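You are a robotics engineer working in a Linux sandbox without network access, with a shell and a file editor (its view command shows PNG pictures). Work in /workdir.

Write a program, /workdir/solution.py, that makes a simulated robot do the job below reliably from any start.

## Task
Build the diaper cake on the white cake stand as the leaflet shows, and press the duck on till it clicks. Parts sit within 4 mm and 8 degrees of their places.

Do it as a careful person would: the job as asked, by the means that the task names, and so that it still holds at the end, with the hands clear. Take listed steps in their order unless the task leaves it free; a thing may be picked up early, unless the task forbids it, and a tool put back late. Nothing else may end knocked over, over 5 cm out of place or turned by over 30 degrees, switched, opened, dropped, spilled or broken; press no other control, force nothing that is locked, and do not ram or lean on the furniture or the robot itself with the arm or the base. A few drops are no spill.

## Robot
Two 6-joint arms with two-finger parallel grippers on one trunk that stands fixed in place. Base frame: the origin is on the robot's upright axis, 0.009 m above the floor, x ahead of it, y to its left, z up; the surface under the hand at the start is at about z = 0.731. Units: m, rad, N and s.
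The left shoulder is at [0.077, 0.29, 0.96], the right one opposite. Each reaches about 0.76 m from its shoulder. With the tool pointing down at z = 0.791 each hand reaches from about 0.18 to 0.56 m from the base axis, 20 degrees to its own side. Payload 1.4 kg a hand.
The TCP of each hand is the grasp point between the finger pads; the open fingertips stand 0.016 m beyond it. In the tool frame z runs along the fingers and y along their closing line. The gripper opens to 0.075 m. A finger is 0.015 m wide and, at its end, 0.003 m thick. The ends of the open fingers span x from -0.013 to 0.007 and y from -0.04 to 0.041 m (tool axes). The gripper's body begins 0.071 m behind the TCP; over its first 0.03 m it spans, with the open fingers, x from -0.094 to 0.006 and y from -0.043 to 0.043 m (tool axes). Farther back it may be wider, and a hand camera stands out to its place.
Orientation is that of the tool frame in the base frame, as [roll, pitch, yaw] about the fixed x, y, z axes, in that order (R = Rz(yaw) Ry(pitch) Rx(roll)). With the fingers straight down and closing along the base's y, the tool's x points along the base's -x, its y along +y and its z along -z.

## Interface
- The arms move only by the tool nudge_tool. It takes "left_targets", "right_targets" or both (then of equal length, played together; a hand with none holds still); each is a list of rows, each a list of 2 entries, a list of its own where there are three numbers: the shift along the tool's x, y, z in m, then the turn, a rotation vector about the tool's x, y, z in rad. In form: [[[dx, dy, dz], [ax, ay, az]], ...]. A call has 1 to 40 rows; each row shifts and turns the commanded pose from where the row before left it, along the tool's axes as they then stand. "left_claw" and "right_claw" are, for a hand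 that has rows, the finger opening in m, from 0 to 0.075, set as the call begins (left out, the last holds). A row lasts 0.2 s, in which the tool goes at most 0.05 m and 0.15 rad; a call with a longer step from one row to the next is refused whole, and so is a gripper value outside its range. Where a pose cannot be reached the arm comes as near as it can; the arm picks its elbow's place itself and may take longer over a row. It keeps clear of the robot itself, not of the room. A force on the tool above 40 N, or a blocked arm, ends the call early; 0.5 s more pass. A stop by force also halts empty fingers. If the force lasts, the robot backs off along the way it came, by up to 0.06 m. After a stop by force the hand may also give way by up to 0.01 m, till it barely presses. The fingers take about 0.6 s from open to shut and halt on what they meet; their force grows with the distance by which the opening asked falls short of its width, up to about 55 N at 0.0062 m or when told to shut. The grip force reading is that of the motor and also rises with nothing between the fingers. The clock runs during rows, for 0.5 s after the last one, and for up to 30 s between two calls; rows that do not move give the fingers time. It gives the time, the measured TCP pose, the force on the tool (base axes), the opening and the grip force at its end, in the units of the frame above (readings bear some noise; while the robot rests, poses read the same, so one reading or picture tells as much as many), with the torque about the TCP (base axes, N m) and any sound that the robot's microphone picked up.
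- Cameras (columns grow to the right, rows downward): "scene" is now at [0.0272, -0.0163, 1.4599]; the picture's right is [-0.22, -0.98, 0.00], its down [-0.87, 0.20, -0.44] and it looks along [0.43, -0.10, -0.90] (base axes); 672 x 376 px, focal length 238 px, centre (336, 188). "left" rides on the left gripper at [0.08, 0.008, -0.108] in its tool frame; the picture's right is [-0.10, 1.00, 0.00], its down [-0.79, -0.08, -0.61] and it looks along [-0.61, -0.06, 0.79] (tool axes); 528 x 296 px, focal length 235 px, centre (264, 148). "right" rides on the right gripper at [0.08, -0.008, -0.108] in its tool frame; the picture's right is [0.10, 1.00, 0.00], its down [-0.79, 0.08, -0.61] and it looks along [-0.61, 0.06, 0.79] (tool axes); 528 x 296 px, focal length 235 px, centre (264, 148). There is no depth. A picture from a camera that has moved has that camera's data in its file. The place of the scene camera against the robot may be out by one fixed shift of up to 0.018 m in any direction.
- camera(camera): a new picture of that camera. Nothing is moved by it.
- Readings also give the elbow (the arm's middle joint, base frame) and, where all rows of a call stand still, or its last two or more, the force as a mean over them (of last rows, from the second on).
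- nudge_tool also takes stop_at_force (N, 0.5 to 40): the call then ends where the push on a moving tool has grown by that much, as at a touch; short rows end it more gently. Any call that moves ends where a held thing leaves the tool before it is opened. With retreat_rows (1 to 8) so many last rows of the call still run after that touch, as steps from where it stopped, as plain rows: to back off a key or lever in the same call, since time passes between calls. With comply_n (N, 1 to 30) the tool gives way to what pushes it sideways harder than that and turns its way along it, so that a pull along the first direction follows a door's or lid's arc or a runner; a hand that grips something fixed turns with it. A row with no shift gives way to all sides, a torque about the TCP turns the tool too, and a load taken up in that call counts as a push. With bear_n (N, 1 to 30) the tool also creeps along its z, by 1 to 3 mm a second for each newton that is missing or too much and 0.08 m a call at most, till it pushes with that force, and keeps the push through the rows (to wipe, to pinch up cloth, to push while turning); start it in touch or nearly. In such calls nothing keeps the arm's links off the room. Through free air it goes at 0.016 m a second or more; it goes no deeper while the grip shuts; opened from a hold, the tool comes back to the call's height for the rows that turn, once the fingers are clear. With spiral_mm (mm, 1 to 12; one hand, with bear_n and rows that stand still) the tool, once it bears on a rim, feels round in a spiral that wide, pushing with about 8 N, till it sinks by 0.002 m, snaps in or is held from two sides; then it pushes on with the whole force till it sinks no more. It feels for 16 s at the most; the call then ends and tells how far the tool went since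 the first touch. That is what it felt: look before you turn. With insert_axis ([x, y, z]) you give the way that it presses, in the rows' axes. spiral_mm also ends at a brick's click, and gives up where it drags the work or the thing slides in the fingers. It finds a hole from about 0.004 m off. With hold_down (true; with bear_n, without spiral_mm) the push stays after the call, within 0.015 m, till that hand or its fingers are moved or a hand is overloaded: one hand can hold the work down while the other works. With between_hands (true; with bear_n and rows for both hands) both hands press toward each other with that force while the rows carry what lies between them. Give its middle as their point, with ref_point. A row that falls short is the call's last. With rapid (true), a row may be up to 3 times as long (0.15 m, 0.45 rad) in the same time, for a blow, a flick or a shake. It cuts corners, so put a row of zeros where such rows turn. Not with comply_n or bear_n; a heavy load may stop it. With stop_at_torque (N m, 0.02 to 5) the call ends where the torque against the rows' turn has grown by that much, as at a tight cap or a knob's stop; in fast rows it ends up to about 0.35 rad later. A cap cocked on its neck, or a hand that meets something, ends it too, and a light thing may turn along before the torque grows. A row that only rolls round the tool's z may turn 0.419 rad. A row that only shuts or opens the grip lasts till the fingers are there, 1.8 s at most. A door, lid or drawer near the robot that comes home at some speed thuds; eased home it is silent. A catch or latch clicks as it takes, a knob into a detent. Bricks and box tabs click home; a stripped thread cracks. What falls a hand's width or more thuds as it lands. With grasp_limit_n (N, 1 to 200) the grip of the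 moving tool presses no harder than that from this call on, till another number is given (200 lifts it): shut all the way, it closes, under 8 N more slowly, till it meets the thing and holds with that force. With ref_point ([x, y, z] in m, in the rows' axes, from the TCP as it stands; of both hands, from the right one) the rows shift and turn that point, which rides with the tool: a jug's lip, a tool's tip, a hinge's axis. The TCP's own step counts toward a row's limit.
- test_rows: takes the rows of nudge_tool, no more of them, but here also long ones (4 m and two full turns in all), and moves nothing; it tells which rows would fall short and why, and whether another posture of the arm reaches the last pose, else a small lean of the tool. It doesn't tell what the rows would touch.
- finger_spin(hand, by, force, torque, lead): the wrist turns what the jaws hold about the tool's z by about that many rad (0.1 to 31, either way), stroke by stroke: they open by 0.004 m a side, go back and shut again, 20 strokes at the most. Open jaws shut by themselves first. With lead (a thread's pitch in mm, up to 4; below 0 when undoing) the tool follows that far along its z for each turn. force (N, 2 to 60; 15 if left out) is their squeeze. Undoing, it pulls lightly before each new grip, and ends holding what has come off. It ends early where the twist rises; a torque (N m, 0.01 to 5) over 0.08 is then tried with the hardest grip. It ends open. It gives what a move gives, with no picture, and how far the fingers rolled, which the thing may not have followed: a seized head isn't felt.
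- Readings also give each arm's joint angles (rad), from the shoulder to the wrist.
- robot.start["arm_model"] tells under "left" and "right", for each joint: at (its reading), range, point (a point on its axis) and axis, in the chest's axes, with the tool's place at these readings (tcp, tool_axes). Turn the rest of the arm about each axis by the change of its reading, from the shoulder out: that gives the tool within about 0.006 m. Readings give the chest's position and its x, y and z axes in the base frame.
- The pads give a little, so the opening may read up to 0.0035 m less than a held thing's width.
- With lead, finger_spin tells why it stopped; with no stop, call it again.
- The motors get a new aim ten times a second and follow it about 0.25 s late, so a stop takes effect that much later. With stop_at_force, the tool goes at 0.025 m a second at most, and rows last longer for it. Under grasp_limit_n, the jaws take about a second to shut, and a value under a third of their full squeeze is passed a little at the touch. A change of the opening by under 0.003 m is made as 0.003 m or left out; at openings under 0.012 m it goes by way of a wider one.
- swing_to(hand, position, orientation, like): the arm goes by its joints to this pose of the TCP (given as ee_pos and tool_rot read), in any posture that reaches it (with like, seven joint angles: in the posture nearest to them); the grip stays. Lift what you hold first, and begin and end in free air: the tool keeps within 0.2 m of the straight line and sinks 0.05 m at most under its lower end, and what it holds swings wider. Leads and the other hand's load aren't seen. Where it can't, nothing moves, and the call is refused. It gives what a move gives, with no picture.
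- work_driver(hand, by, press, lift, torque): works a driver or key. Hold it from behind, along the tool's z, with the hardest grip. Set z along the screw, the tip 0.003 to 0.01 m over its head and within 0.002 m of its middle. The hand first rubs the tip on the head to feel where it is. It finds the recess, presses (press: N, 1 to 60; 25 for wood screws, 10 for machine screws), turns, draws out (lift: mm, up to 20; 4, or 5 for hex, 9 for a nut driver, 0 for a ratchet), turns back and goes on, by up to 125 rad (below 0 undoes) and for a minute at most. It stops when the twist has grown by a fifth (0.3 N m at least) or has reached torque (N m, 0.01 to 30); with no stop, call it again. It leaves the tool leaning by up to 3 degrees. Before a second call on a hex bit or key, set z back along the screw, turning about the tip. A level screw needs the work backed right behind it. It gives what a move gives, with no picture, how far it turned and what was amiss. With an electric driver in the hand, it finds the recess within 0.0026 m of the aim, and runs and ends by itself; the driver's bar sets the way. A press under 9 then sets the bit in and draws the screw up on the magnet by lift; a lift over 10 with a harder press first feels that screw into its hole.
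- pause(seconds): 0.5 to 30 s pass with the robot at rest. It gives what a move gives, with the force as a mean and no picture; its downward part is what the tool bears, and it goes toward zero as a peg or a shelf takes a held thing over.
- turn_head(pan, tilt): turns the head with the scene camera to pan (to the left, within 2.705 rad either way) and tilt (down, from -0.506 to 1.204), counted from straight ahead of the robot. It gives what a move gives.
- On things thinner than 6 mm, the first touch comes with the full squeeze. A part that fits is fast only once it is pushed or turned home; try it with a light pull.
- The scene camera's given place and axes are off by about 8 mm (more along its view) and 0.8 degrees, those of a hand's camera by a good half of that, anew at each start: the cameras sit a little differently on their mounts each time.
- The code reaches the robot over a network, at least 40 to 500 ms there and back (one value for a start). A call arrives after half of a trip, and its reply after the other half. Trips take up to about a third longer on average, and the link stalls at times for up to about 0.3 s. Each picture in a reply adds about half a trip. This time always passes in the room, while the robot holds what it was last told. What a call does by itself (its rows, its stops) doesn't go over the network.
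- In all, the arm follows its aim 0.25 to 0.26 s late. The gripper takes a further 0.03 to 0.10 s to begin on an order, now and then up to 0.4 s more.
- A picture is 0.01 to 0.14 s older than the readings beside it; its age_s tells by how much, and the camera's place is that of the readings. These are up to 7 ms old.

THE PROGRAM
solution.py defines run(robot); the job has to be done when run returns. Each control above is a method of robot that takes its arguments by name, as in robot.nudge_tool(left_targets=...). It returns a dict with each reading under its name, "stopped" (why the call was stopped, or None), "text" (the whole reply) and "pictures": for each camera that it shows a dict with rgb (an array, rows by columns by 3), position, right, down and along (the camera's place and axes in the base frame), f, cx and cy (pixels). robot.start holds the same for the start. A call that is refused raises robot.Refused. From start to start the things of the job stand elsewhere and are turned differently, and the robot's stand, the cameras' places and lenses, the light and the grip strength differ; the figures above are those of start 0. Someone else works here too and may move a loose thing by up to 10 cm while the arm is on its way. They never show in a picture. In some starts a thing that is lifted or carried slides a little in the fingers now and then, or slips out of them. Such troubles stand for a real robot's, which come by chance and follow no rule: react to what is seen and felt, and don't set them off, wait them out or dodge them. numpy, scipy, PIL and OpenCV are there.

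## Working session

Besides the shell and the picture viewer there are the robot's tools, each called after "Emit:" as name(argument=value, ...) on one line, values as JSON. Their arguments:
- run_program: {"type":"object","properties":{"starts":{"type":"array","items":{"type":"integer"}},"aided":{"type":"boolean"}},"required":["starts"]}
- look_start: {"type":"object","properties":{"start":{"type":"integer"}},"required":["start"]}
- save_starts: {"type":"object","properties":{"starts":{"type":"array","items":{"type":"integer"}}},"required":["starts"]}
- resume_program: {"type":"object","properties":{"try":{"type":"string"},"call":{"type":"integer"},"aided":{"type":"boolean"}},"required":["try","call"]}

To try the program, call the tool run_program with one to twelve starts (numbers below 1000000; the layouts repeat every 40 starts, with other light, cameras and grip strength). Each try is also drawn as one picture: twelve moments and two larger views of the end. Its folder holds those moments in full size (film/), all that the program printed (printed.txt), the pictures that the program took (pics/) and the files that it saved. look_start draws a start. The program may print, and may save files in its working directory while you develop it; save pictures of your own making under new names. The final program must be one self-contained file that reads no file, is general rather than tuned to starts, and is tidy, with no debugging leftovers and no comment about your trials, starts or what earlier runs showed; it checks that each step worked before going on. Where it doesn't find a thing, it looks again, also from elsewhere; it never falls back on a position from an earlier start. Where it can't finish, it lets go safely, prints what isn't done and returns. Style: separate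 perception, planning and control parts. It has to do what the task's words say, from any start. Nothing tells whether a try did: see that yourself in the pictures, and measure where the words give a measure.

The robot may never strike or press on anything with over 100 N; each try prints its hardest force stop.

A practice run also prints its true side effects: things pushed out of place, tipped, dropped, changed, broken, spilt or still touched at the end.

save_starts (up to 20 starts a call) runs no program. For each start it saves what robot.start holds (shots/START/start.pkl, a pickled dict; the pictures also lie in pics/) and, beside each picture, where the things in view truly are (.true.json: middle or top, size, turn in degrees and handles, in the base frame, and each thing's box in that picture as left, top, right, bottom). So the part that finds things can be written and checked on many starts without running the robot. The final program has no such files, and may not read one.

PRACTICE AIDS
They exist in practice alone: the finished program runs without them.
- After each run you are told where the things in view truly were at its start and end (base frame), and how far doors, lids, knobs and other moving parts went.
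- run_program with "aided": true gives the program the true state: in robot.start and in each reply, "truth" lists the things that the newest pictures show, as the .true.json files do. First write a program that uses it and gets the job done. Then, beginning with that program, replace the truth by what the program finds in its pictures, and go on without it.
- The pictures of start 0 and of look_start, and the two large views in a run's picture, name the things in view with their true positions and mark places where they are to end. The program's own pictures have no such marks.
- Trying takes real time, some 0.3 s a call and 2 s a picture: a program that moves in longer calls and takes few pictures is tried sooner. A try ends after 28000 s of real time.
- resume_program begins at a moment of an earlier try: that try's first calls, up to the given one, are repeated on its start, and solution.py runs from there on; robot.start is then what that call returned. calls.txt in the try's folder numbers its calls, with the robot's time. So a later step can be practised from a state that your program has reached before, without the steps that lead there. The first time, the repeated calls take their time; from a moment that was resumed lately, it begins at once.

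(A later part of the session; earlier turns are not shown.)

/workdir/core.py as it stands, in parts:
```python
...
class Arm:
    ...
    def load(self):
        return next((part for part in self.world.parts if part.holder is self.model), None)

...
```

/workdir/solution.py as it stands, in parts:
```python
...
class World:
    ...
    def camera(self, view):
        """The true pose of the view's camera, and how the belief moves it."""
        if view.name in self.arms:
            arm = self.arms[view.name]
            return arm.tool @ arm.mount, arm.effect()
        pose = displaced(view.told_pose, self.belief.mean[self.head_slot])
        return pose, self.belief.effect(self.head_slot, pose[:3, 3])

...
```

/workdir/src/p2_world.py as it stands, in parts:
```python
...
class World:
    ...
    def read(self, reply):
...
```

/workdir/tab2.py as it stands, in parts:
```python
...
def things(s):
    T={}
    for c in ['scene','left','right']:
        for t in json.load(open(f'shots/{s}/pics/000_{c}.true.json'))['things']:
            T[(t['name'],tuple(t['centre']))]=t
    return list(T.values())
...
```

View /workdir/v/a.png

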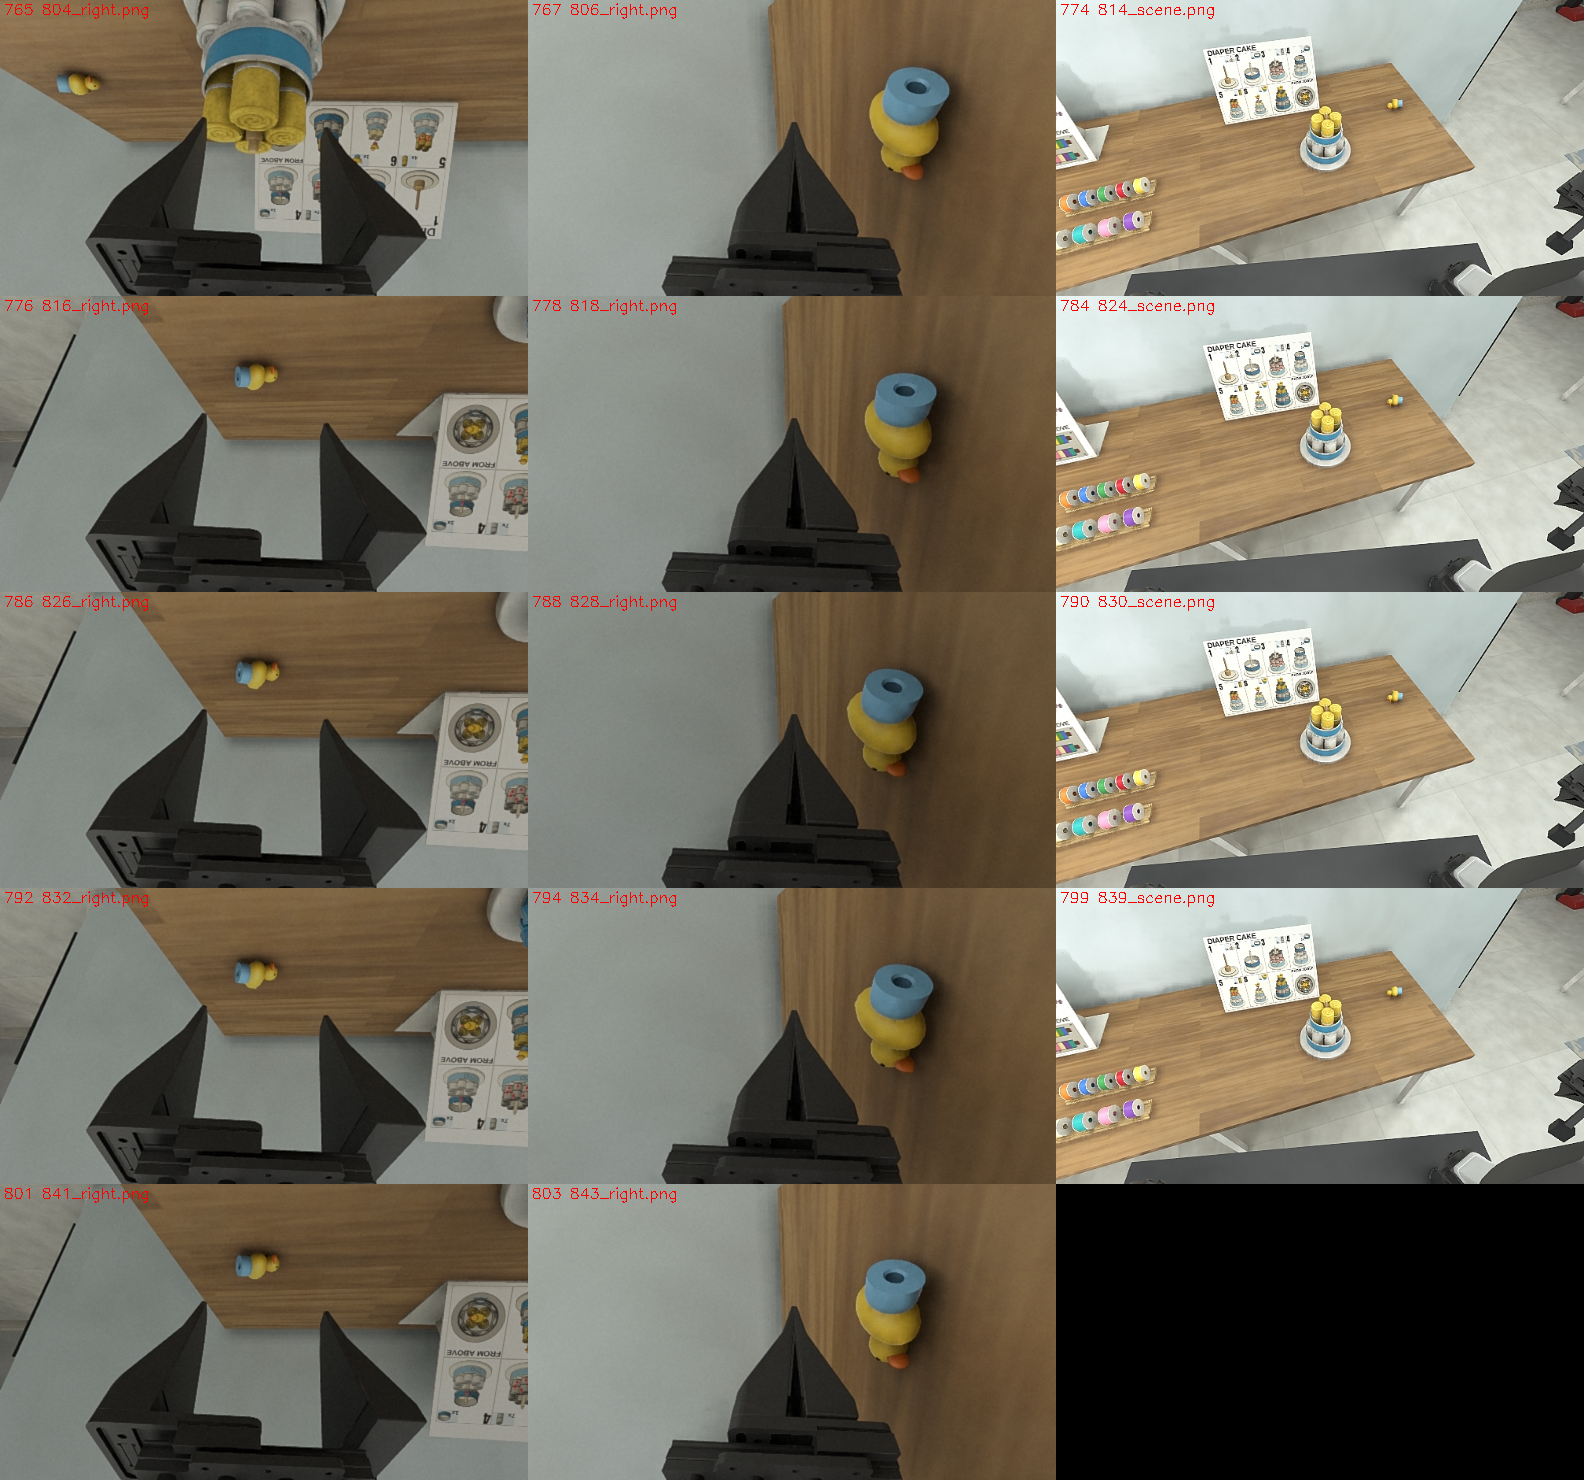

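```bash
cd /workdir && cat > t_sl.py <<'E'
import pickle,numpy as np,glob,os
for d in ['016_start1','022_start23','024_start57','020_start6','026_start88']:
    try: log=pickle.load(open(f'runs/{d}/log.pkl','rb'))
    except Exception as e: print(d,e);continue
    log=log[0] if isinstance(log,tuple) else log
    for i,(n,kw,o) in enumerate(log):
        if 'left the tool' in (o.get('stopped') or ''):
            s='left' if 'left_targets' in kw else 'right'
            name={'020_start6':'ribbon band','026_start88':'terry roll'}.get(d,'duck topper')
            print(d,i,o['stopped'],len(kw[s+'_targets']),'from',log[i-1][2][s+'_ee_pos'],log[i-1][2][s+'_finger_gap'],log[i-1][2][s+'_grip_force'],'at',o[s+'_ee_pos'],o[s+'_tool_rot'],o[s+'_finger_gap'],o.get('heard'),[log[j][2].get('heard') for j in range(i+1,i+3)])
            for j in range(i,min(i+8,len(log))):
                T=[t for t in log[j][2].get('truth') or [] if t['name']==name]
                if T and log[j][0]=='camera': print('   then',j,[(t['centre'],t['tilt']) for t in T]);break
E
python t_sl.py; ls -d runs/*_start21 runs/*_start61 runs/*_start101 runs/*_start141 2>/dev/null; python - <<'E'
from tab2 import things
import numpy as np
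o=[]
for n in range(40):
    for t in things(n):
        if t['name']=='duck topper':
            c=np.array(t['centre']);sh=np.array([.077,.29*np.sign(c[1])]);a=c[:2]-sh
            o.append((round(float(np.hypot(*a)),3),n,round((t['yaw']-np.degrees(np.arctan2(a[1],a[0]))+180)%360-180)))
print(sorted(o)[::-1][:14])
E
sed -n 150,262p src/p0_model.py
```

```text
runs/019_start21
runs/020_start21
runs/024_start61
runs/025_start101
[(0.72, 21, 166), (0.643, 22, 164), (0.629, 16, 1), (0.602, 4, -143), (0.596, 30, -125), (0.591, 35, -152), (0.543, 15, 135), (0.527, 24, 24), (0.517, 18, -162), (0.516, 11, 69), (0.504, 3, 76), (0.492, 19, 163), (0.49, 10, 123), (0.486, 28, -55)]

def joint_room(joints):
    """How far the nearest joint is from its limit; negative beyond it. A nearly straight elbow
    counts by the little reach that it has left."""
    room = np.minimum(joints - JOINT_LOW, JOINT_HIGH - joints).min(-1)
    bend = joints[..., 2] - JOINT_LOW[2]
    return np.minimum(room, .45 * bend * (abs(bend) + .25))


def ball_row(start, end, radius, count):
    return np.c_[np.linspace(start, end, count), np.full(count, radius)]


def finger_balls():
    """One finger as balls (x, y, z, radius) in the tool frame, with its pad at y = 0."""
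    rows = []
    for z in (.0145, .011, .007, .003, -.002, -.007, -.013, -.019, -.026, -.034, -.043, -.053):
        radius = np.interp(z, (-.055, -.046, -.014, .013), (.0233, .0195, .0065, .003)) / 2
        back = np.interp(z, (-.058, -.044, .0134, .016), (-.085, -.0573, -.009, -.005)) + radius
        front = .0072 - radius
        count = int((front - back) / max(.005, radius)) + 2
        rows.append(ball_row((back, radius, z), (front, radius, z), radius, count))
    corners = [[.004, .0205, -.055, .004], [.0045, .0168, -.046, .0035], [.0045, .0105, -.03, .003]]
    return np.vstack(rows + [corners, ball_row((-.082, .019, -.057), (-.052, .018, -.052), .009, 4)])


FINGER_BALLS = finger_balls()
PALM_BALLS = np.vstack([ball_row((x, -.031, -.075), (x, .031, -.075), .014, 5)
                        for x in np.linspace(-.082, -.006, 6)])
CAMERA_BALLS = np.vstack([ball_row((-.01, 0, -.118), (.07, 0, -.118), .008, 9),
                          ball_row((.087, -.008, -.118), (.087, .008, -.118), .016, 2)])
MOTOR_BALLS = np.vstack([ball_row((-.044, 0, -.11), (-.044, 0, -.185), .034, 4),
                         ball_row((-.086, -.012, -.103), (-.086, .012, -.103), .02, 2)])
LINK_BALLS = {1: ball_row((0, 0, .1), (0, 0, .264), .042, 5),
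              2: ball_row((-.06, 0, .01), (-.06, 0, .245), .036, 7),
              3: ball_row((-.065, 0, .02), (-.065, 0, .074), .038, 2)}
LINK_BALL_COUNT = sum(map(len, LINK_BALLS.values()))
SHELF_BALLS = grid(np.linspace(-.08, .155, 20), np.linspace(-.432, .432, 40), [-.094], [.004])  # z from the shoulders


def body_distance(points):
    """How far points are from the robot's shelf, shoulders and mast, beyond the room it keeps there."""
    x, y, z = points[..., X], abs(points[..., Y]), points[..., Z]
    shelf = length(np.maximum(np.stack([x - .145, y - .42, z - .1], -1), 0)) - .026
    shoulder = np.hypot(np.maximum(np.hypot(x - .06, y - .3) - .05, 0), np.maximum(z - .22, 0)) - .015
    return np.minimum(np.minimum(shelf, shoulder), np.hypot(x + .02, y) - .105)


def hand_pieces(gap):
    """The hand as groups of balls in the tool frame: two fingers, palm, motor, camera."""
    finger = FINGER_BALLS + [0, gap / 2, 0, 0]
    return [finger, finger * [1, -1, 1, 1], PALM_BALLS, MOTOR_BALLS, CAMERA_BALLS]


# ---- The parts ----

WOOD, WHITE, BLUE, YELLOW, ORANGE, TAN, VAGUE = range(7)
PLATE_TOP, DISC_TOP, HUB_TOP, DOWEL_TOP, PEG_TOP = 0.016, 0.021, 0.066, 0.197, 0.210
ROLL_RADIUS, ROLL_HEIGHT = 0.021, 0.085
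TIER_FLOOR = 0.004


class Kind:
    """A part's shape: tubes (inner radius, outer radius, bottom, top, colour) about its z axis
    and eggs (centre, half axes, tilt about y, colour). VAGUE pieces give no outline."""

    def __init__(self, name, count, tubes, eggs=(), roughness=0.0003, rounding=0.0):
        self.name, self.count, self.tubes = name, count, tubes
        self.roughness, self.rounding = roughness, rounding
        self.eggs = [(shift(*centre) @ turn(Y, tilt), np.array(half), colour)
                     for centre, half, tilt, colour in eggs]
        self.radius = max([tube[1] for tube in tubes] + [abs(c[X]) + h[X] for c, h, _, _ in eggs])
        self.height = max([tube[3] for tube in tubes] + [c[Z] + h[Z] for c, h, _, _ in eggs])
        self.size = np.hypot(self.radius, self.height / 2)

    def distance(self, points):
        """Signed distance from the shape of points given in its frame."""
        across, up = np.hypot(points[..., X], points[..., Y]), points[..., Z]
        nearest = np.full(up.shape, np.inf)
        for inner, outer, bottom, top, _ in self.tubes:
            a = np.maximum(across - outer, inner - across) if inner else across - outer
            b = np.maximum(up - top, bottom - up)
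            nearest = np.minimum(nearest, np.where((a > 0) & (b > 0), np.hypot(a, b), np.maximum(a, b)))
        for frame, half, _ in self.eggs:
            unit = carry(inverse(frame), points) / half + 1e-9
            nearest = np.minimum(nearest, length(unit) * (length(unit) - 1) / length(unit / half))
        return nearest


STAND = Kind('cake stand', 1, [(0, .0999, .001, .014, WHITE), (0, .097, .014, PLATE_TOP, WHITE),
                               (0, .07, PLATE_TOP, DISC_TOP, WHITE),
                               (0, .0276, DISC_TOP, .0578, TAN), (0, .025, .0578, HUB_TOP, VAGUE),
                               (0, .008, HUB_TOP, DOWEL_TOP, TAN), (0, .0049, DOWEL_TOP, .2087, TAN)])
BAND = Kind('ribbon band', 1, [(.0728, .0757, 0, .0457, WHITE), (.0757, .0759, .0048, .04, BLUE)])
TIER = Kind('cake tier', 1, [(.0085, .0602, .001, TIER_FLOOR, WHITE), (.0538, .0566, TIER_FLOOR, .0433, WHITE),
                             (.0566, .0568, .0079, .0391, BLUE)])
DIAPER = Kind('diaper roll', 7, [(0, ROLL_RADIUS, 0, .0843, WHITE), (ROLL_RADIUS, .0212, .0398, .0436, TAN)],
              roughness=0.0005, rounding=0.0038)
TERRY = Kind('terry roll', 4, [(0, ROLL_RADIUS, 0, .0843, YELLOW), (ROLL_RADIUS, .0212, .0396, .0439, WHITE)],
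             roughness=0.0005, rounding=0.0038)
DUCK = Kind('duck topper', 1, [(0, .016, 0, .016, BLUE)],
            [((0, 0, .0298), (.0266, .0183, .0159), 0, YELLOW), ((.0119, 0, .0526), (.013,) * 3, 0, YELLOW),
             ((-.0239, 0, .0386), (.0099, .0067, .0049), .695, YELLOW),
             ((.0264, 0, .0508), (.0073, .0065, .0028), 0, ORANGE)])
KINDS = (STAND, BAND, TIER, DUCK, TERRY, DIAPER)
ROLLS, RINGS, PEGGED = (DIAPER, TERRY), (BAND, TIER), (TIER, DUCK)
BOW = -90 * DEG  # where a ring has its bow, in its own frame
# A bow's half width, how far it stands out, the height of its middle and the half height of its ends.
BOW_SIZES = {BAND: (.02575, .003, .02575, .008), TIER: (.0192, .00225, .0265, .006)}

# How things rest on the table when they are not upright.
DUCK_LYING = shift(0, .029, .026) @ turn(Y, -4.6 * DEG) @ turn(X, 106 * DEG)
ROLL_LYING = shift(-ROLL_HEIGHT / 2, 0, ROLL_RADIUS) @ turn(Y, 90 * DEG)Traceback (most recent call last):
  File "/workdir/t_sl.py", line 10, in <module>
    print(d,i,o['stopped'],len(kw[s+'_targets']),'from',log[i-1][2][s+'_ee_pos'],log[i-1][2][s+'_finger_gap'],log[i-1][2][s+'_grip_force'],'at',o[s+'_ee_pos'],o[s+'_tool_rot'],o[s+'_finger_gap'],o.get('heard'),[log[j][2].get('heard') for j in range(i+1,i+3)])
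                                                        ~~~~~~~~~~~^^^^^^^^^^^^^
KeyError: 'right_ee_pos'
```

```bash
cd /workdir && python - <<'E'
s=open('t_sl.py').read()
s=s.replace("            print(d,i,","            prev=[x for _,_,x in log[:i] if s+'_ee_pos' in x][-1]\n            print(d,i,").replace("log[i-1][2]","prev")
open('t_sl.py','w').write(s)
E
python t_sl.py; for r in 019_start21 020_start21 024_start61 025_start101; do echo $r; grep -E "Setback|Not done|built|draw_nearer|rake" runs/$r/printed.txt | cut -c1-140 | uniq -c | head -8; done; cat dbg.py | head -80; cat e7.py
```

```text
016_start1 33 stopped in row 7 (right hand): the held thing left the tool; the commanded pose is now the measured one 24 from [0.3753, -0.2516, 0.7873] 0.066 16.4 at [0.3777, -0.2648, 0.9025] [3.136, 0.333, -2.304] 0.0539 thud, thud ['thud', None]
   then 35 [([0.256, -0.157, 0.013], 107)]
022_start23 626 stopped in row 5 (right hand): the held thing left the tool; the commanded pose is now the measured one 5 from [0.4373, -0.398, 0.7573] 0.0519 18.0 at [0.4351, -0.3981, 0.7872] [3.061, -0.267, 1.834] 0.0295 None [None, None]
   then 628 [([0.44, -0.404, 0.75], 107)]
024_start57 749 stopped in row 5 (right hand): the held thing left the tool; the commanded pose is now the measured one 5 from [0.5359, -0.2928, 0.7477] 0.0522 16.8 at [0.5367, -0.2925, 0.7772] [-2.993, 0.769, -2.976] 0.0372 None [None, None]
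   then 751 [([0.54, -0.294, 0.749], 84)]
020_start6 57 stopped in row 23 (left hand): the held thing left the tool; the commanded pose is now the measured one 24 from [0.5355, 0.0642, 0.8027] 0.0018 22.1 at [0.3789, -0.1752, 1.0213] [3.091, 0.936, 1.342] 0.0 thud [None, None]
   then 59 [([0.425, -0.131, 0.783], 5)]
026_start88 469 stopped in row 7 (left hand): the held thing left the tool; the commanded pose is now the measured one 21 from [0.356, -0.2486, 0.8478] 0.0415 13.9 at [0.3695, -0.2289, 0.963] [-3.115, 0.957, 2.124] 0.0138 None [None, None]
   then 471 [([0.436, -0.327, 0.792], 0), ([0.248, -0.395, 0.792], 0), ([0.325, -0.477, 0.792], 0), ([0.295, -0.245, 0.77], 90)]
019_start21
      6 Setback: no hand can bring the duck topper to its place
      1 Not done: duck topper: 1 of 1 not in place; the duck has not clicked
020_start21
      1 The cake is built and the duck has clicked.
024_start61
      1 The cake is built and the duck has clicked.
025_start101
      1 The cake is built and the duck has clicked.
import pickle, time, traceback
np.set_printoptions(precision=1, suppress=True, linewidth=200)
REC = None
def say(*a):
    with open('trace.txt', 'a') as f: print(len(REC.log), *a, file=f)
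class Recorder:
    def __init__(self, robot):
        global REC; REC = self
        self.r = robot; self.start = robot.start; self.Refused = robot.Refused; self.log = []; self.looks = []; self.truth = robot.start.get('truth') or []; self.t0 = time.time()
    def __getattr__(self, name):
        def call(**kw):
            out = getattr(self.r, name)(**kw)
            self.log.append((name, kw, {k: v for k, v in out.items() if k != 'pictures'}))
            if name == 'camera': self.truth = out.get('truth') or []
            else:
                odd = {k: v for k, v in out.items() if v and not k.startswith(('left_', 'right_', 'chest', 'head')) and 'joints allow' not in k and k not in ('time', 'text', 'truth', 'pictures')}
                if odd: say('   !!', odd)
            return out
        return call
    def save(self):
        pickle.dump((self.log, self.looks), open('log.pkl', 'wb'))
def versus(w, p):
    """estimate minus truth, both counted from the stand (mm)"""
    T = [t for t in REC.truth if t['name'] == p.kind.name]; S = [t for t in REC.truth if t['name'] == 'cake stand']
    if S: REC.stand = S[0]
    if p.anchor is None or not T or not w.of(STAND) or 'stand' not in vars(REC): return ''
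    mine = p.middle - w.of(STAND)[0].pose[:3, 3]
    bow = lambda t: circle({BAND: .003, TIER: .001}.get(p.kind, 0), 0, t['yaw'] * DEG + BOW)
    d = [mine - (np.array(t['centre']) - bow(t) - REC.stand['centre'] + [0, 0, .105]) for t in T]; i = int(np.argmin(length(np.array(d))))
    return f"est-true {d[i] * 1e3} true yaw {T[i]['yaw']} tilt {T[i]['tilt']}"
def state(w, p):
    if not w.of(STAND): return ''
    P = p.pose
    return f"{p.kind.name[:6]} at {(p.middle - w.of(STAND)[0].pose[:3, 3]) * 1e3} yaw {heading(P[:3, 0]) / DEG:.0f} tilt {np.arccos(min(1, P[2, 2])) / DEG:.1f} {versus(w, p)}"
def hook(cls, name, before=None, after=None):
    f = getattr(cls, name)
    def g(self, *a, **k):
        if before: before(self, *a, **k)
        out = f(self, *a, **k)
        if after: after(self, out, *a, **k)
        return out
    setattr(cls, name, g)
FOCUS = [None]
def _fit(w, sup, view, *a, **k):
    REC.looks.append((len(REC.log), view.name, view.pose, np.packbits(~view.clear), [(p.kind.name, p.pose) for p in w.parts], REC.truth))
    p = FOCUS[0]; n = sum(a for a, b in sup.values())
    say('  look', view.name, f'all {n} {sum(a * b for a, b in sup.values()) / max(n, 1):.2f}', f'part {sup[p][0]} {sup[p][1]:.2f} ' + state(w, p) if p in sup else '')
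hook(World, 'look', after=lambda w, v, *a, **k: _fit(w, v.support, v))
hook(World, 'search', after=lambda w, o, v: _fit(w, {}, v))
hook(World, 'gone', after=lambda w, out, v: out and say('  GONE', [(p.kind.name, p.middle.round(2).tolist(), np.round(presence(v, (p.kind, p.pose), w.shapes()), 2).tolist()) for p in out]))
def _pick(b, arm, part, grasp, *a, **k):
    FOCUS[0] = part; t = part.pose @ grasp
    say('PICK', arm.side, part.kind.name, (part.middle * 1e3).round(), f'pitch {np.arccos(-t[2, 2]) / DEG:.0f} q {arm.model.solve(t)} t={time.time() - REC.t0:.0f} cpu={time.process_time():.0f}')
hook(Builder, 'pick', before=_pick)
hook(Builder, 'place', before=lambda b, arm, part, seat, *a, **k: say('PLACE', 'cake' if seat.stand else 'table', seat.local[:3, 3] * 1e3, f'yaw {heading(seat.local[:3, 0]) / DEG:.0f}'))
hook(Arm, 'glide', after=lambda a, o, tool, *x, **k: say('  glide miss', a.miss(tool) * 1e3, f'z {tool[2, 3] * 1e3:.0f} F', a.reply[a.side + '_contact_force']))
hook(Arm, 'settle', after=lambda a, o, tool, tol, point=(0, 0, 0), *x, **k: say('  settle miss', a.miss(tool, point) * 1e3))
hook(Arm, 'grip', after=lambda a, o, *x, **k: say('  grip', x, a.model.gap, a.reply[a.side + '_grip_force']))

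def is_start(robot, *ns):
    return any(np.allclose(robot.start['left_ee_pos'], STARTS[n], atol=.002) for n in ns)
STARTS = {0: [0.307, 0.1274, 0.9614], 1: [0.3026, 0.1376, 0.9666], 2: [0.3509, 0.178, 0.9632], 3: [0.3135, 0.1035, 0.9729], 4: [0.2886, 0.4181, 0.9773], 5: [0.3081, 0.2437, 0.9685], 6: [0.2879, 0.4307, 0.9701], 7: [0.3322, 0.2762, 1.0135], 8: [0.3037, 0.1369, 0.9677], 9: [0.2924, 0.4145, 0.9806], 10: [0.2771, 0.4424, 1.009], 11: [0.285, 0.1733, 0.9989], 12: [0.2827, 0.4364, 0.9729], 13: [0.3094, 0.1296, 1.0093], 14: [0.2848, 0.2748, 1.0123], 15: [0.2708, 0.4468, 0.97], 16: [0.3001, 0.1568, 1.0289], 17: [0.2801, 0.3952, 1.0083], 18: [0.2553, 0.0965, 1.0135], 19: [0.2843, 0.4319, 1.0102], 20: [0.3254, 0.2233, 0.972], 21: [0.3207, 0.0874, 0.9637], 22: [0.3239, 0.2233, 1.004], 23: [0.3266, 0.2247, 1.0005], 24: [0.1979, 0.5214, 0.9652], 25: [0.3225, 0.2254, 1.0025], 26: [0.3553, 0.2547, 0.9686], 27: [0.3538, 0.2511, 0.9629], 28: [0.3291, 0.218, 0.975], 29: [0.2672, 0.0659, 0.9772], 30: [0.2785, 0.4409, 1.0092], 31: [0.3212, 0.2299, 0.9664], 32: [0.3369, 0.252, 0.9645], 33: [0.3465, 0.1894, 0.9623], 34: [0.2968, 0.1505, 0.9689], 35: [0.264, 0.4669, 1.0064], 36: [0.2951, 0.4074, 0.9601], 37: [0.3246, 0.2234, 0.986], 38: [0.3341, 0.2078, 0.973], 39: [0.3052, 0.1323, 0.9696]}
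_init = Failed.__init__
B = []
def dump():
    class P(pickle.Pickler):
        def persistent_id(s, o):
            if o is REC: return 'robot'
            if isinstance(o, Kind): return o.name
            if isinstance(o, type) and globals().get(o.__name__) is o: return o.__name__
    if len(B) < 5:
        B.append(0)
        with open(f'state{len(REC.log)}.pkl', 'wb') as f: P(f).dump(B[0])
Failed.__init__ = lambda s, *a: (say('FAILED', *a), dump(), _init(s, *a))[2]
hook(Builder, 'inspect', after=lambda b, o, p: p.kind not in ROLLS and say('BOW', p.oriented, state(b.world, p)))
hook(Builder, 'release', after=lambda b, o, arm, part, seat, c: say('RELEASED', f'misfit {seat.misfit(part):.2f}', state(b.world, part)))
_work = Builder.work
def work(b):
    try: _work(b)
    except Failed: raise
    except Exception: say('FAILED', traceback.format_exc()); raise
Builder.work = work
MOST_SETBACKS = 7
def run(robot):
    robot = Recorder(robot)
    B.append(Builder(robot)); B[0].build()
    robot.camera(camera='scene')
    robot.save()
```

```bash
cd /workdir && cat > x1.py <<'E'
import numpy as np
from scipy.spatial.transform import Rotation
FORCE = 20
def run(robot):
    o = robot.nudge_tool(right_targets=[[[0,0,0],[0,0,0]]]*2, right_claw=0, grasp_limit_n=FORCE)
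    print(o['right_ee_pos'], o['right_finger_gap'], o['right_grip_force'])
    R = Rotation.from_euler('xyz', o['right_tool_rot']).inv()
    rows = [[R.apply([0,0,.018]).tolist(), [0,0,0]]]*12
    o = robot.nudge_tool(right_targets=rows)
    print(o['right_ee_pos'], o['right_finger_gap'], o['right_grip_force'], o['stopped'], o.get('heard'))
    for i in range(3):
        c = robot.camera(camera='scene')
        print(c.get('time'), [(t['centre'], t['tilt']) for t in c.get('truth') or [] if 'duck' in t['name']])
    print(robot.pause(seconds=2).get('heard'))
E
cp x1.py solution.py
```

```text
(no output)
```

Emit:
resume_program(try="030_start233", call=596, aided=true)

```text
start 233: the program ran to its end; ended at 977 s after 6 calls; force stops 0; side effects: none; picture: runs/032_start233/film.png
truly, at the start (base frame, m): cake stand middle [0.434, -0.039, 0.843], turned -94.0 degrees; ribbon band middle [0.513, 0.178, 0.761], turned -73.0 degrees; cake tier middle [0.614, -0.201, 0.76], turned 0.0 degrees; diaper roll middle [0.337, 0.405, 0.78], turned -146.0 degrees; diaper roll middle [0.367, 0.114, 0.78], turned -160.0 degrees; diaper roll middle [0.273, -0.174, 0.78], turned -24.0 degrees; diaper roll middle [0.268, -0.007, 0.78], turned -114.0 degrees; diaper roll middle [0.3, 0.208, 0.78], turned -179.0 degrees; diaper roll middle [0.334, 0.302, 0.78], turned 12.0 degrees; diaper roll middle [0.427, 0.345, 0.78], turned 5.0 degrees; terry roll middle [0.25, -0.344, 0.78], turned 172.0 degrees; terry roll middle [0.292, -0.27, 0.78], turned 180.0 degrees; terry roll middle [0.577, -0.379, 0.78], turned 171.0 degrees; terry roll middle [0.447, -0.225, 0.78], turned 37.0 degrees; duck topper middle [0.372, -0.477, 0.754], turned 62.0 degrees
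truly, at the end (base frame, m): cake stand middle [0.434, -0.039, 0.843], turned -94.0 degrees; ribbon band middle [0.435, -0.037, 0.777], turned 133.0 degrees; cake tier middle [0.434, -0.038, 0.866], turned 133.0 degrees; diaper roll middle [0.397, -0.071, 0.801], turned 103.0 degrees; diaper roll middle [0.436, -0.089, 0.801], turned -133.0 degrees; diaper roll middle [0.451, 0.008, 0.801], turned -17.0 degrees; diaper roll middle [0.481, -0.025, 0.801], turned -112.0 degrees; diaper roll middle [0.473, -0.067, 0.801], turned 174.0 degrees; diaper roll middle [0.386, -0.029, 0.801], turned -131.0 degrees; diaper roll middle [0.409, 0.006, 0.801], turned -23.0 degrees; terry roll middle [0.404, -0.038, 0.89], turned -121.0 degrees; terry roll middle [0.434, -0.008, 0.89], turned -176.0 degrees; terry roll middle [0.432, -0.069, 0.89], turned -126.0 degrees; terry roll middle [0.464, -0.04, 0.89], turned 45.0 degrees; duck topper middle [0.315, -0.298, 0.754], turned -50.0 degrees; wide purple spool middle [0.349, 0.588, 0.772], turned -1.0 degrees
[0.3094, -0.2525, 0.801] 0.0521 16.8
[0.3112, -0.2529, 0.9326] 0.0372 0.0 stopped in row 8 (right hand): the held thing left the tool; the commanded pose is now the measured one thud
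None [([0.313, -0.296, 0.755], 108)]
None [([0.315, -0.3, 0.755], 104)]
None [([0.315, -0.299, 0.755], 105)]
None
```

```bash
cd /workdir && sed -i 's/R.apply(\[0,0,.018\])/R.apply([.005,-.001,.014]+np.random.default_rng().normal(size=3)*.001)/; s/\]\]\*12/]]*16/; s/range(3)/range(1)/' x1.py && cp x1.py solution.py
```

```text
(no output)
```

Emit:
resume_program(try="030_start233", call=596, aided=true)

```text
start 233: the program ran to its end; ended at 977 s after 4 calls; force stops 0; side effects: cake duck on the floor; picture: runs/033_start233/film.png
truly, at the start (base frame, m): cake stand middle [0.434, -0.039, 0.843], turned -94.0 degrees; ribbon band middle [0.513, 0.178, 0.761], turned -73.0 degrees; cake tier middle [0.614, -0.201, 0.76], turned 0.0 degrees; diaper roll middle [0.337, 0.405, 0.78], turned -146.0 degrees; diaper roll middle [0.367, 0.114, 0.78], turned -160.0 degrees; diaper roll middle [0.273, -0.174, 0.78], turned -24.0 degrees; diaper roll middle [0.268, -0.007, 0.78], turned -114.0 degrees; diaper roll middle [0.3, 0.208, 0.78], turned -179.0 degrees; diaper roll middle [0.334, 0.302, 0.78], turned 12.0 degrees; diaper roll middle [0.427, 0.345, 0.78], turned 5.0 degrees; terry roll middle [0.25, -0.344, 0.78], turned 172.0 degrees; terry roll middle [0.292, -0.27, 0.78], turned 180.0 degrees; terry roll middle [0.577, -0.379, 0.78], turned 171.0 degrees; terry roll middle [0.447, -0.225, 0.78], turned 37.0 degrees; duck topper middle [0.372, -0.477, 0.754], turned 62.0 degrees
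truly, at the end (base frame, m): cake stand middle [0.434, -0.039, 0.843], turned -94.0 degrees; ribbon band middle [0.435, -0.037, 0.777], turned 133.0 degrees; cake tier middle [0.434, -0.038, 0.866], turned 133.0 degrees; diaper roll middle [0.397, -0.071, 0.801], turned 103.0 degrees; diaper roll middle [0.436, -0.089, 0.801], turned -133.0 degrees; diaper roll middle [0.451, 0.008, 0.801], turned -17.0 degrees; diaper roll middle [0.473, -0.067, 0.801], turned 174.0 degrees; diaper roll middle [0.386, -0.029, 0.801], turned -131.0 degrees; diaper roll middle [0.409, 0.006, 0.801], turned -23.0 degrees; terry roll middle [0.404, -0.038, 0.89], turned -121.0 degrees; terry roll middle [0.434, -0.008, 0.89], turned -176.0 degrees; terry roll middle [0.432, -0.069, 0.89], turned -126.0 degrees; terry roll middle [0.464, -0.04, 0.89], turned 45.0 degrees; wide purple spool middle [0.349, 0.588, 0.772], turned -1.0 degrees; wide pink spool middle [0.349, 0.656, 0.772], turned -1.0 degrees; wide teal spool middle [0.35, 0.723, 0.772], turned -1.0 degrees
[0.3095, -0.2526, 0.801] 0.0521 16.4
[0.3578, -0.2544, 0.9211] 0.034 0.1 stopped in row 8 (right hand): the held thing left the tool; the commanded pose is now the measured one thud, thud
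None [([0.248, -0.198, 0.066], 174)]
None
```

Emit:
resume_program(try="030_start233", call=596, aided=true)

```text
start 233: the program ran to its end; ended at 977 s after 4 calls; force stops 0; side effects: none; picture: runs/034_start233/film.png
truly, at the start (base frame, m): cake stand middle [0.434, -0.039, 0.843], turned -94.0 degrees; ribbon band middle [0.513, 0.178, 0.761], turned -73.0 degrees; cake tier middle [0.614, -0.201, 0.76], turned 0.0 degrees; diaper roll middle [0.337, 0.405, 0.78], turned -146.0 degrees; diaper roll middle [0.367, 0.114, 0.78], turned -160.0 degrees; diaper roll middle [0.273, -0.174, 0.78], turned -24.0 degrees; diaper roll middle [0.268, -0.007, 0.78], turned -114.0 degrees; diaper roll middle [0.3, 0.208, 0.78], turned -179.0 degrees; diaper roll middle [0.334, 0.302, 0.78], turned 12.0 degrees; diaper roll middle [0.427, 0.345, 0.78], turned 5.0 degrees; terry roll middle [0.25, -0.344, 0.78], turned 172.0 degrees; terry roll middle [0.292, -0.27, 0.78], turned 180.0 degrees; terry roll middle [0.577, -0.379, 0.78], turned 171.0 degrees; terry roll middle [0.447, -0.225, 0.78], turned 37.0 degrees; duck topper middle [0.372, -0.477, 0.754], turned 62.0 degrees
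truly, at the end (base frame, m): cake stand middle [0.434, -0.039, 0.843], turned -94.0 degrees; ribbon band middle [0.435, -0.037, 0.777], turned 133.0 degrees; cake tier middle [0.434, -0.038, 0.866], turned 133.0 degrees; diaper roll middle [0.397, -0.071, 0.801], turned 103.0 degrees; diaper roll middle [0.436, -0.089, 0.801], turned -133.0 degrees; diaper roll middle [0.451, 0.008, 0.801], turned -17.0 degrees; diaper roll middle [0.473, -0.067, 0.801], turned 174.0 degrees; diaper roll middle [0.386, -0.029, 0.801], turned -131.0 degrees; diaper roll middle [0.409, 0.006, 0.801], turned -23.0 degrees; terry roll middle [0.404, -0.038, 0.89], turned -121.0 degrees; terry roll middle [0.434, -0.008, 0.89], turned -176.0 degrees; terry roll middle [0.432, -0.069, 0.89], turned -126.0 degrees; terry roll middle [0.464, -0.04, 0.89], turned 45.0 degrees; duck topper middle [0.278, -0.263, 0.754], turned 102.0 degrees; wide purple spool middle [0.349, 0.588, 0.772], turned -1.0 degrees; wide pink spool middle [0.349, 0.656, 0.772], turned -1.0 degrees
[0.3095, -0.2526, 0.801] 0.0521 16.4
[0.3431, -0.2495, 0.9129] 0.043 0.1 stopped in row 9 (right hand): the held thing left the tool; the commanded pose is now the measured one thud
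None [([0.271, -0.264, 0.757], 96)]
None
```

Emit:
resume_program(try="030_start233", call=596, aided=true)

```text
start 233: the program ran to its end; ended at 977 s after 4 calls; force stops 0; side effects: cake duck on the floor; picture: runs/035_start233/film.png
truly, at the start (base frame, m): cake stand middle [0.434, -0.039, 0.843], turned -94.0 degrees; ribbon band middle [0.513, 0.178, 0.761], turned -73.0 degrees; cake tier middle [0.614, -0.201, 0.76], turned 0.0 degrees; diaper roll middle [0.337, 0.405, 0.78], turned -146.0 degrees; diaper roll middle [0.367, 0.114, 0.78], turned -160.0 degrees; diaper roll middle [0.273, -0.174, 0.78], turned -24.0 degrees; diaper roll middle [0.268, -0.007, 0.78], turned -114.0 degrees; diaper roll middle [0.3, 0.208, 0.78], turned -179.0 degrees; diaper roll middle [0.334, 0.302, 0.78], turned 12.0 degrees; diaper roll middle [0.427, 0.345, 0.78], turned 5.0 degrees; terry roll middle [0.25, -0.344, 0.78], turned 172.0 degrees; terry roll middle [0.292, -0.27, 0.78], turned 180.0 degrees; terry roll middle [0.577, -0.379, 0.78], turned 171.0 degrees; terry roll middle [0.447, -0.225, 0.78], turned 37.0 degrees; duck topper middle [0.372, -0.477, 0.754], turned 62.0 degrees
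truly, at the end (base frame, m): cake stand middle [0.434, -0.039, 0.843], turned -94.0 degrees; ribbon band middle [0.435, -0.037, 0.777], turned 133.0 degrees; cake tier middle [0.434, -0.038, 0.866], turned 133.0 degrees; diaper roll middle [0.397, -0.071, 0.801], turned 103.0 degrees; diaper roll middle [0.436, -0.089, 0.801], turned -133.0 degrees; diaper roll middle [0.451, 0.008, 0.801], turned -17.0 degrees; diaper roll middle [0.473, -0.067, 0.801], turned 174.0 degrees; diaper roll middle [0.386, -0.029, 0.801], turned -131.0 degrees; diaper roll middle [0.409, 0.006, 0.801], turned -23.0 degrees; terry roll middle [0.404, -0.038, 0.89], turned -121.0 degrees; terry roll middle [0.434, -0.008, 0.89], turned -176.0 degrees; terry roll middle [0.432, -0.069, 0.89], turned -126.0 degrees; terry roll middle [0.464, -0.04, 0.89], turned 45.0 degrees; wide purple spool middle [0.349, 0.588, 0.772], turned -1.0 degrees; wide pink spool middle [0.349, 0.656, 0.772], turned -1.0 degrees; wide teal spool middle [0.35, 0.723, 0.772], turned -1.0 degrees
[0.3095, -0.2526, 0.801] 0.0521 16.4
[0.3407, -0.2515, 0.9222] 0.0372 0.1 stopped in row 8 (right hand): the held thing left the tool; the commanded pose is now the measured one thud
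None [([0.079, -0.35, 0.062], 63)]
thud, thud
```

```bash
cd /workdir && sed -i 's/^FORCE = 20/FORCE = 6/' x1.py && cp x1.py solution.py
```

```text
(no output)
```

Emit:
resume_program(try="030_start233", call=596, aided=true)

```text
start 233: the program ran to its end; ended at 978 s after 4 calls; force stops 0; side effects: none; picture: runs/036_start233/film.png
truly, at the start (base frame, m): cake stand middle [0.434, -0.039, 0.843], turned -94.0 degrees; ribbon band middle [0.513, 0.178, 0.761], turned -73.0 degrees; cake tier middle [0.614, -0.201, 0.76], turned 0.0 degrees; diaper roll middle [0.337, 0.405, 0.78], turned -146.0 degrees; diaper roll middle [0.367, 0.114, 0.78], turned -160.0 degrees; diaper roll middle [0.273, -0.174, 0.78], turned -24.0 degrees; diaper roll middle [0.268, -0.007, 0.78], turned -114.0 degrees; diaper roll middle [0.3, 0.208, 0.78], turned -179.0 degrees; diaper roll middle [0.334, 0.302, 0.78], turned 12.0 degrees; diaper roll middle [0.427, 0.345, 0.78], turned 5.0 degrees; terry roll middle [0.25, -0.344, 0.78], turned 172.0 degrees; terry roll middle [0.292, -0.27, 0.78], turned 180.0 degrees; terry roll middle [0.577, -0.379, 0.78], turned 171.0 degrees; terry roll middle [0.447, -0.225, 0.78], turned 37.0 degrees; duck topper middle [0.372, -0.477, 0.754], turned 62.0 degrees
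truly, at the end (base frame, m): cake stand middle [0.434, -0.039, 0.843], turned -94.0 degrees; ribbon band middle [0.435, -0.037, 0.777], turned 133.0 degrees; cake tier middle [0.434, -0.038, 0.866], turned 133.0 degrees; diaper roll middle [0.397, -0.071, 0.801], turned 103.0 degrees; diaper roll middle [0.436, -0.089, 0.801], turned -133.0 degrees; diaper roll middle [0.451, 0.008, 0.801], turned -17.0 degrees; diaper roll middle [0.473, -0.067, 0.801], turned 174.0 degrees; diaper roll middle [0.386, -0.029, 0.801], turned -131.0 degrees; diaper roll middle [0.409, 0.006, 0.801], turned -23.0 degrees; terry roll middle [0.404, -0.038, 0.89], turned -121.0 degrees; terry roll middle [0.434, -0.008, 0.89], turned -176.0 degrees; terry roll middle [0.432, -0.069, 0.89], turned -126.0 degrees; terry roll middle [0.464, -0.04, 0.89], turned 45.0 degrees; duck topper middle [0.251, -0.149, 0.754], turned -102.0 degrees; wide purple spool middle [0.349, 0.588, 0.772], turned -1.0 degrees; wide pink spool middle [0.349, 0.656, 0.772], turned -1.0 degrees
[0.3095, -0.2528, 0.801] 0.0525 7.2
[0.3557, -0.2554, 0.9279] 0.0374 0.1 stopped in row 11 (right hand): the held thing left the tool; the commanded pose is now the measured one None
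None [([0.25, -0.149, 0.755], 106)]
None
```

Emit:
resume_program(try="030_start233", call=596, aided=true)

```text
start 233: the program ran to its end; ended at 978 s after 4 calls; force stops 0; side effects: none; picture: runs/037_start233/film.png
truly, at the start (base frame, m): cake stand middle [0.434, -0.039, 0.843], turned -94.0 degrees; ribbon band middle [0.513, 0.178, 0.761], turned -73.0 degrees; cake tier middle [0.614, -0.201, 0.76], turned 0.0 degrees; diaper roll middle [0.337, 0.405, 0.78], turned -146.0 degrees; diaper roll middle [0.367, 0.114, 0.78], turned -160.0 degrees; diaper roll middle [0.273, -0.174, 0.78], turned -24.0 degrees; diaper roll middle [0.268, -0.007, 0.78], turned -114.0 degrees; diaper roll middle [0.3, 0.208, 0.78], turned -179.0 degrees; diaper roll middle [0.334, 0.302, 0.78], turned 12.0 degrees; diaper roll middle [0.427, 0.345, 0.78], turned 5.0 degrees; terry roll middle [0.25, -0.344, 0.78], turned 172.0 degrees; terry roll middle [0.292, -0.27, 0.78], turned 180.0 degrees; terry roll middle [0.577, -0.379, 0.78], turned 171.0 degrees; terry roll middle [0.447, -0.225, 0.78], turned 37.0 degrees; duck topper middle [0.372, -0.477, 0.754], turned 62.0 degrees
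truly, at the end (base frame, m): cake stand middle [0.434, -0.039, 0.843], turned -94.0 degrees; ribbon band middle [0.435, -0.037, 0.777], turned 133.0 degrees; cake tier middle [0.434, -0.038, 0.866], turned 133.0 degrees; diaper roll middle [0.397, -0.071, 0.801], turned 103.0 degrees; diaper roll middle [0.436, -0.089, 0.801], turned -133.0 degrees; diaper roll middle [0.451, 0.008, 0.801], turned -17.0 degrees; diaper roll middle [0.473, -0.067, 0.801], turned 174.0 degrees; diaper roll middle [0.386, -0.029, 0.801], turned -131.0 degrees; diaper roll middle [0.409, 0.006, 0.801], turned -23.0 degrees; terry roll middle [0.404, -0.038, 0.89], turned -121.0 degrees; terry roll middle [0.434, -0.008, 0.89], turned -176.0 degrees; terry roll middle [0.432, -0.069, 0.89], turned -126.0 degrees; terry roll middle [0.464, -0.04, 0.89], turned 45.0 degrees; duck topper middle [0.273, -0.337, 0.754], turned -39.0 degrees; wide purple spool middle [0.349, 0.588, 0.772], turned -1.0 degrees; wide pink spool middle [0.349, 0.656, 0.772], turned -1.0 degrees
[0.3095, -0.2528, 0.801] 0.0525 7.2
[0.3622, -0.2744, 0.9246] 0.0342 0.1 stopped in row 11 (right hand): the held thing left the tool; the commanded pose is now the measured one thud
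None [([0.273, -0.337, 0.755], 107)]
None
```

Emit:
resume_program(try="030_start233", call=596, aided=true)

```text
start 233: the program ran to its end; ended at 978 s after 4 calls; force stops 0; side effects: none; picture: runs/038_start233/film.png
truly, at the start (base frame, m): cake stand middle [0.434, -0.039, 0.843], turned -94.0 degrees; ribbon band middle [0.513, 0.178, 0.761], turned -73.0 degrees; cake tier middle [0.614, -0.201, 0.76], turned 0.0 degrees; diaper roll middle [0.337, 0.405, 0.78], turned -146.0 degrees; diaper roll middle [0.367, 0.114, 0.78], turned -160.0 degrees; diaper roll middle [0.273, -0.174, 0.78], turned -24.0 degrees; diaper roll middle [0.268, -0.007, 0.78], turned -114.0 degrees; diaper roll middle [0.3, 0.208, 0.78], turned -179.0 degrees; diaper roll middle [0.334, 0.302, 0.78], turned 12.0 degrees; diaper roll middle [0.427, 0.345, 0.78], turned 5.0 degrees; terry roll middle [0.25, -0.344, 0.78], turned 172.0 degrees; terry roll middle [0.292, -0.27, 0.78], turned 180.0 degrees; terry roll middle [0.577, -0.379, 0.78], turned 171.0 degrees; terry roll middle [0.447, -0.225, 0.78], turned 37.0 degrees; duck topper middle [0.372, -0.477, 0.754], turned 62.0 degrees
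truly, at the end (base frame, m): cake stand middle [0.434, -0.039, 0.843], turned -94.0 degrees; ribbon band middle [0.435, -0.037, 0.777], turned 133.0 degrees; cake tier middle [0.434, -0.038, 0.866], turned 133.0 degrees; diaper roll middle [0.397, -0.071, 0.801], turned 103.0 degrees; diaper roll middle [0.436, -0.089, 0.801], turned -133.0 degrees; diaper roll middle [0.451, 0.008, 0.801], turned -17.0 degrees; diaper roll middle [0.473, -0.067, 0.801], turned 174.0 degrees; diaper roll middle [0.386, -0.029, 0.801], turned -131.0 degrees; diaper roll middle [0.409, 0.006, 0.801], turned -23.0 degrees; terry roll middle [0.404, -0.038, 0.89], turned -121.0 degrees; terry roll middle [0.434, -0.008, 0.89], turned -176.0 degrees; terry roll middle [0.432, -0.069, 0.89], turned -126.0 degrees; terry roll middle [0.464, -0.04, 0.89], turned 45.0 degrees; duck topper middle [0.271, -0.333, 0.754], turned -156.0 degrees; wide purple spool middle [0.349, 0.588, 0.772], turned -1.0 degrees; wide pink spool middle [0.349, 0.656, 0.772], turned -1.0 degrees
[0.3095, -0.2528, 0.801] 0.0525 7.2
[0.3551, -0.2507, 0.9279] 0.026 0.1 stopped in row 11 (right hand): the held thing left the tool; the commanded pose is now the measured one thud
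None [([0.271, -0.333, 0.754], 107)]
None
```

```bash
cd /workdir && sed -i 's/^FORCE = 6/FORCE = 3/' x1.py && cp x1.py solution.py
```

```text
(no output)
```

Emit:
resume_program(try="030_start233", call=596, aided=true)

```text
start 233: the program ran to its end; ended at 977 s after 4 calls; force stops 0; side effects: none; picture: runs/039_start233/film.png
truly, at the start (base frame, m): cake stand middle [0.434, -0.039, 0.843], turned -94.0 degrees; ribbon band middle [0.513, 0.178, 0.761], turned -73.0 degrees; cake tier middle [0.614, -0.201, 0.76], turned 0.0 degrees; diaper roll middle [0.337, 0.405, 0.78], turned -146.0 degrees; diaper roll middle [0.367, 0.114, 0.78], turned -160.0 degrees; diaper roll middle [0.273, -0.174, 0.78], turned -24.0 degrees; diaper roll middle [0.268, -0.007, 0.78], turned -114.0 degrees; diaper roll middle [0.3, 0.208, 0.78], turned -179.0 degrees; diaper roll middle [0.334, 0.302, 0.78], turned 12.0 degrees; diaper roll middle [0.427, 0.345, 0.78], turned 5.0 degrees; terry roll middle [0.25, -0.344, 0.78], turned 172.0 degrees; terry roll middle [0.292, -0.27, 0.78], turned 180.0 degrees; terry roll middle [0.577, -0.379, 0.78], turned 171.0 degrees; terry roll middle [0.447, -0.225, 0.78], turned 37.0 degrees; duck topper middle [0.372, -0.477, 0.754], turned 62.0 degrees
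truly, at the end (base frame, m): cake stand middle [0.434, -0.039, 0.843], turned -94.0 degrees; ribbon band middle [0.435, -0.037, 0.777], turned 133.0 degrees; cake tier middle [0.434, -0.038, 0.866], turned 133.0 degrees; diaper roll middle [0.397, -0.071, 0.801], turned 103.0 degrees; diaper roll middle [0.436, -0.089, 0.801], turned -133.0 degrees; diaper roll middle [0.451, 0.008, 0.801], turned -17.0 degrees; diaper roll middle [0.473, -0.067, 0.801], turned 174.0 degrees; diaper roll middle [0.386, -0.029, 0.801], turned -131.0 degrees; diaper roll middle [0.409, 0.006, 0.801], turned -23.0 degrees; terry roll middle [0.404, -0.038, 0.89], turned -121.0 degrees; terry roll middle [0.434, -0.008, 0.89], turned -176.0 degrees; terry roll middle [0.432, -0.069, 0.89], turned -126.0 degrees; terry roll middle [0.464, -0.04, 0.89], turned 45.0 degrees; wide purple spool middle [0.349, 0.588, 0.772], turned -1.0 degrees; wide pink spool middle [0.349, 0.656, 0.772], turned -1.0 degrees; wide teal spool middle [0.35, 0.723, 0.772], turned -1.0 degrees
[0.3095, -0.2528, 0.801] 0.0525 7.2
[0.3733, -0.2487, 0.9218] 0.0464 0.1 stopped in row 10 (right hand): the held thing left the tool; the commanded pose is now the measured one thud
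None [([0.207, -0.122, 0.758], 96)]
thud, thud
```

Emit:
resume_program(try="030_start233", call=596, aided=true)

```text
start 233: the program ran to its end; ended at 978 s after 4 calls; force stops 0; side effects: none; picture: runs/040_start233/film.png
truly, at the start (base frame, m): cake stand middle [0.434, -0.039, 0.843], turned -94.0 degrees; ribbon band middle [0.513, 0.178, 0.761], turned -73.0 degrees; cake tier middle [0.614, -0.201, 0.76], turned 0.0 degrees; diaper roll middle [0.337, 0.405, 0.78], turned -146.0 degrees; diaper roll middle [0.367, 0.114, 0.78], turned -160.0 degrees; diaper roll middle [0.273, -0.174, 0.78], turned -24.0 degrees; diaper roll middle [0.268, -0.007, 0.78], turned -114.0 degrees; diaper roll middle [0.3, 0.208, 0.78], turned -179.0 degrees; diaper roll middle [0.334, 0.302, 0.78], turned 12.0 degrees; diaper roll middle [0.427, 0.345, 0.78], turned 5.0 degrees; terry roll middle [0.25, -0.344, 0.78], turned 172.0 degrees; terry roll middle [0.292, -0.27, 0.78], turned 180.0 degrees; terry roll middle [0.577, -0.379, 0.78], turned 171.0 degrees; terry roll middle [0.447, -0.225, 0.78], turned 37.0 degrees; duck topper middle [0.372, -0.477, 0.754], turned 62.0 degrees
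truly, at the end (base frame, m): cake stand middle [0.434, -0.039, 0.843], turned -94.0 degrees; ribbon band middle [0.435, -0.037, 0.777], turned 133.0 degrees; cake tier middle [0.434, -0.038, 0.866], turned 133.0 degrees; diaper roll middle [0.397, -0.071, 0.801], turned 103.0 degrees; diaper roll middle [0.436, -0.089, 0.801], turned -133.0 degrees; diaper roll middle [0.451, 0.008, 0.801], turned -17.0 degrees; diaper roll middle [0.473, -0.067, 0.801], turned 174.0 degrees; diaper roll middle [0.386, -0.029, 0.801], turned -131.0 degrees; diaper roll middle [0.409, 0.006, 0.801], turned -23.0 degrees; terry roll middle [0.404, -0.038, 0.89], turned -121.0 degrees; terry roll middle [0.434, -0.008, 0.89], turned -176.0 degrees; terry roll middle [0.432, -0.069, 0.89], turned -126.0 degrees; terry roll middle [0.464, -0.04, 0.89], turned 45.0 degrees; duck topper middle [0.282, -0.296, 0.771], turned -141.0 degrees; wide purple spool middle [0.349, 0.588, 0.772], turned -1.0 degrees; wide pink spool middle [0.349, 0.656, 0.772], turned -1.0 degrees
[0.3095, -0.2528, 0.801] 0.0525 7.2
[0.3496, -0.253, 0.9312] 0.0288 0.1 stopped in row 10 (right hand): the held thing left the tool; the commanded pose is now the measured one None
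None [([0.282, -0.296, 0.771], 2)]
None
```

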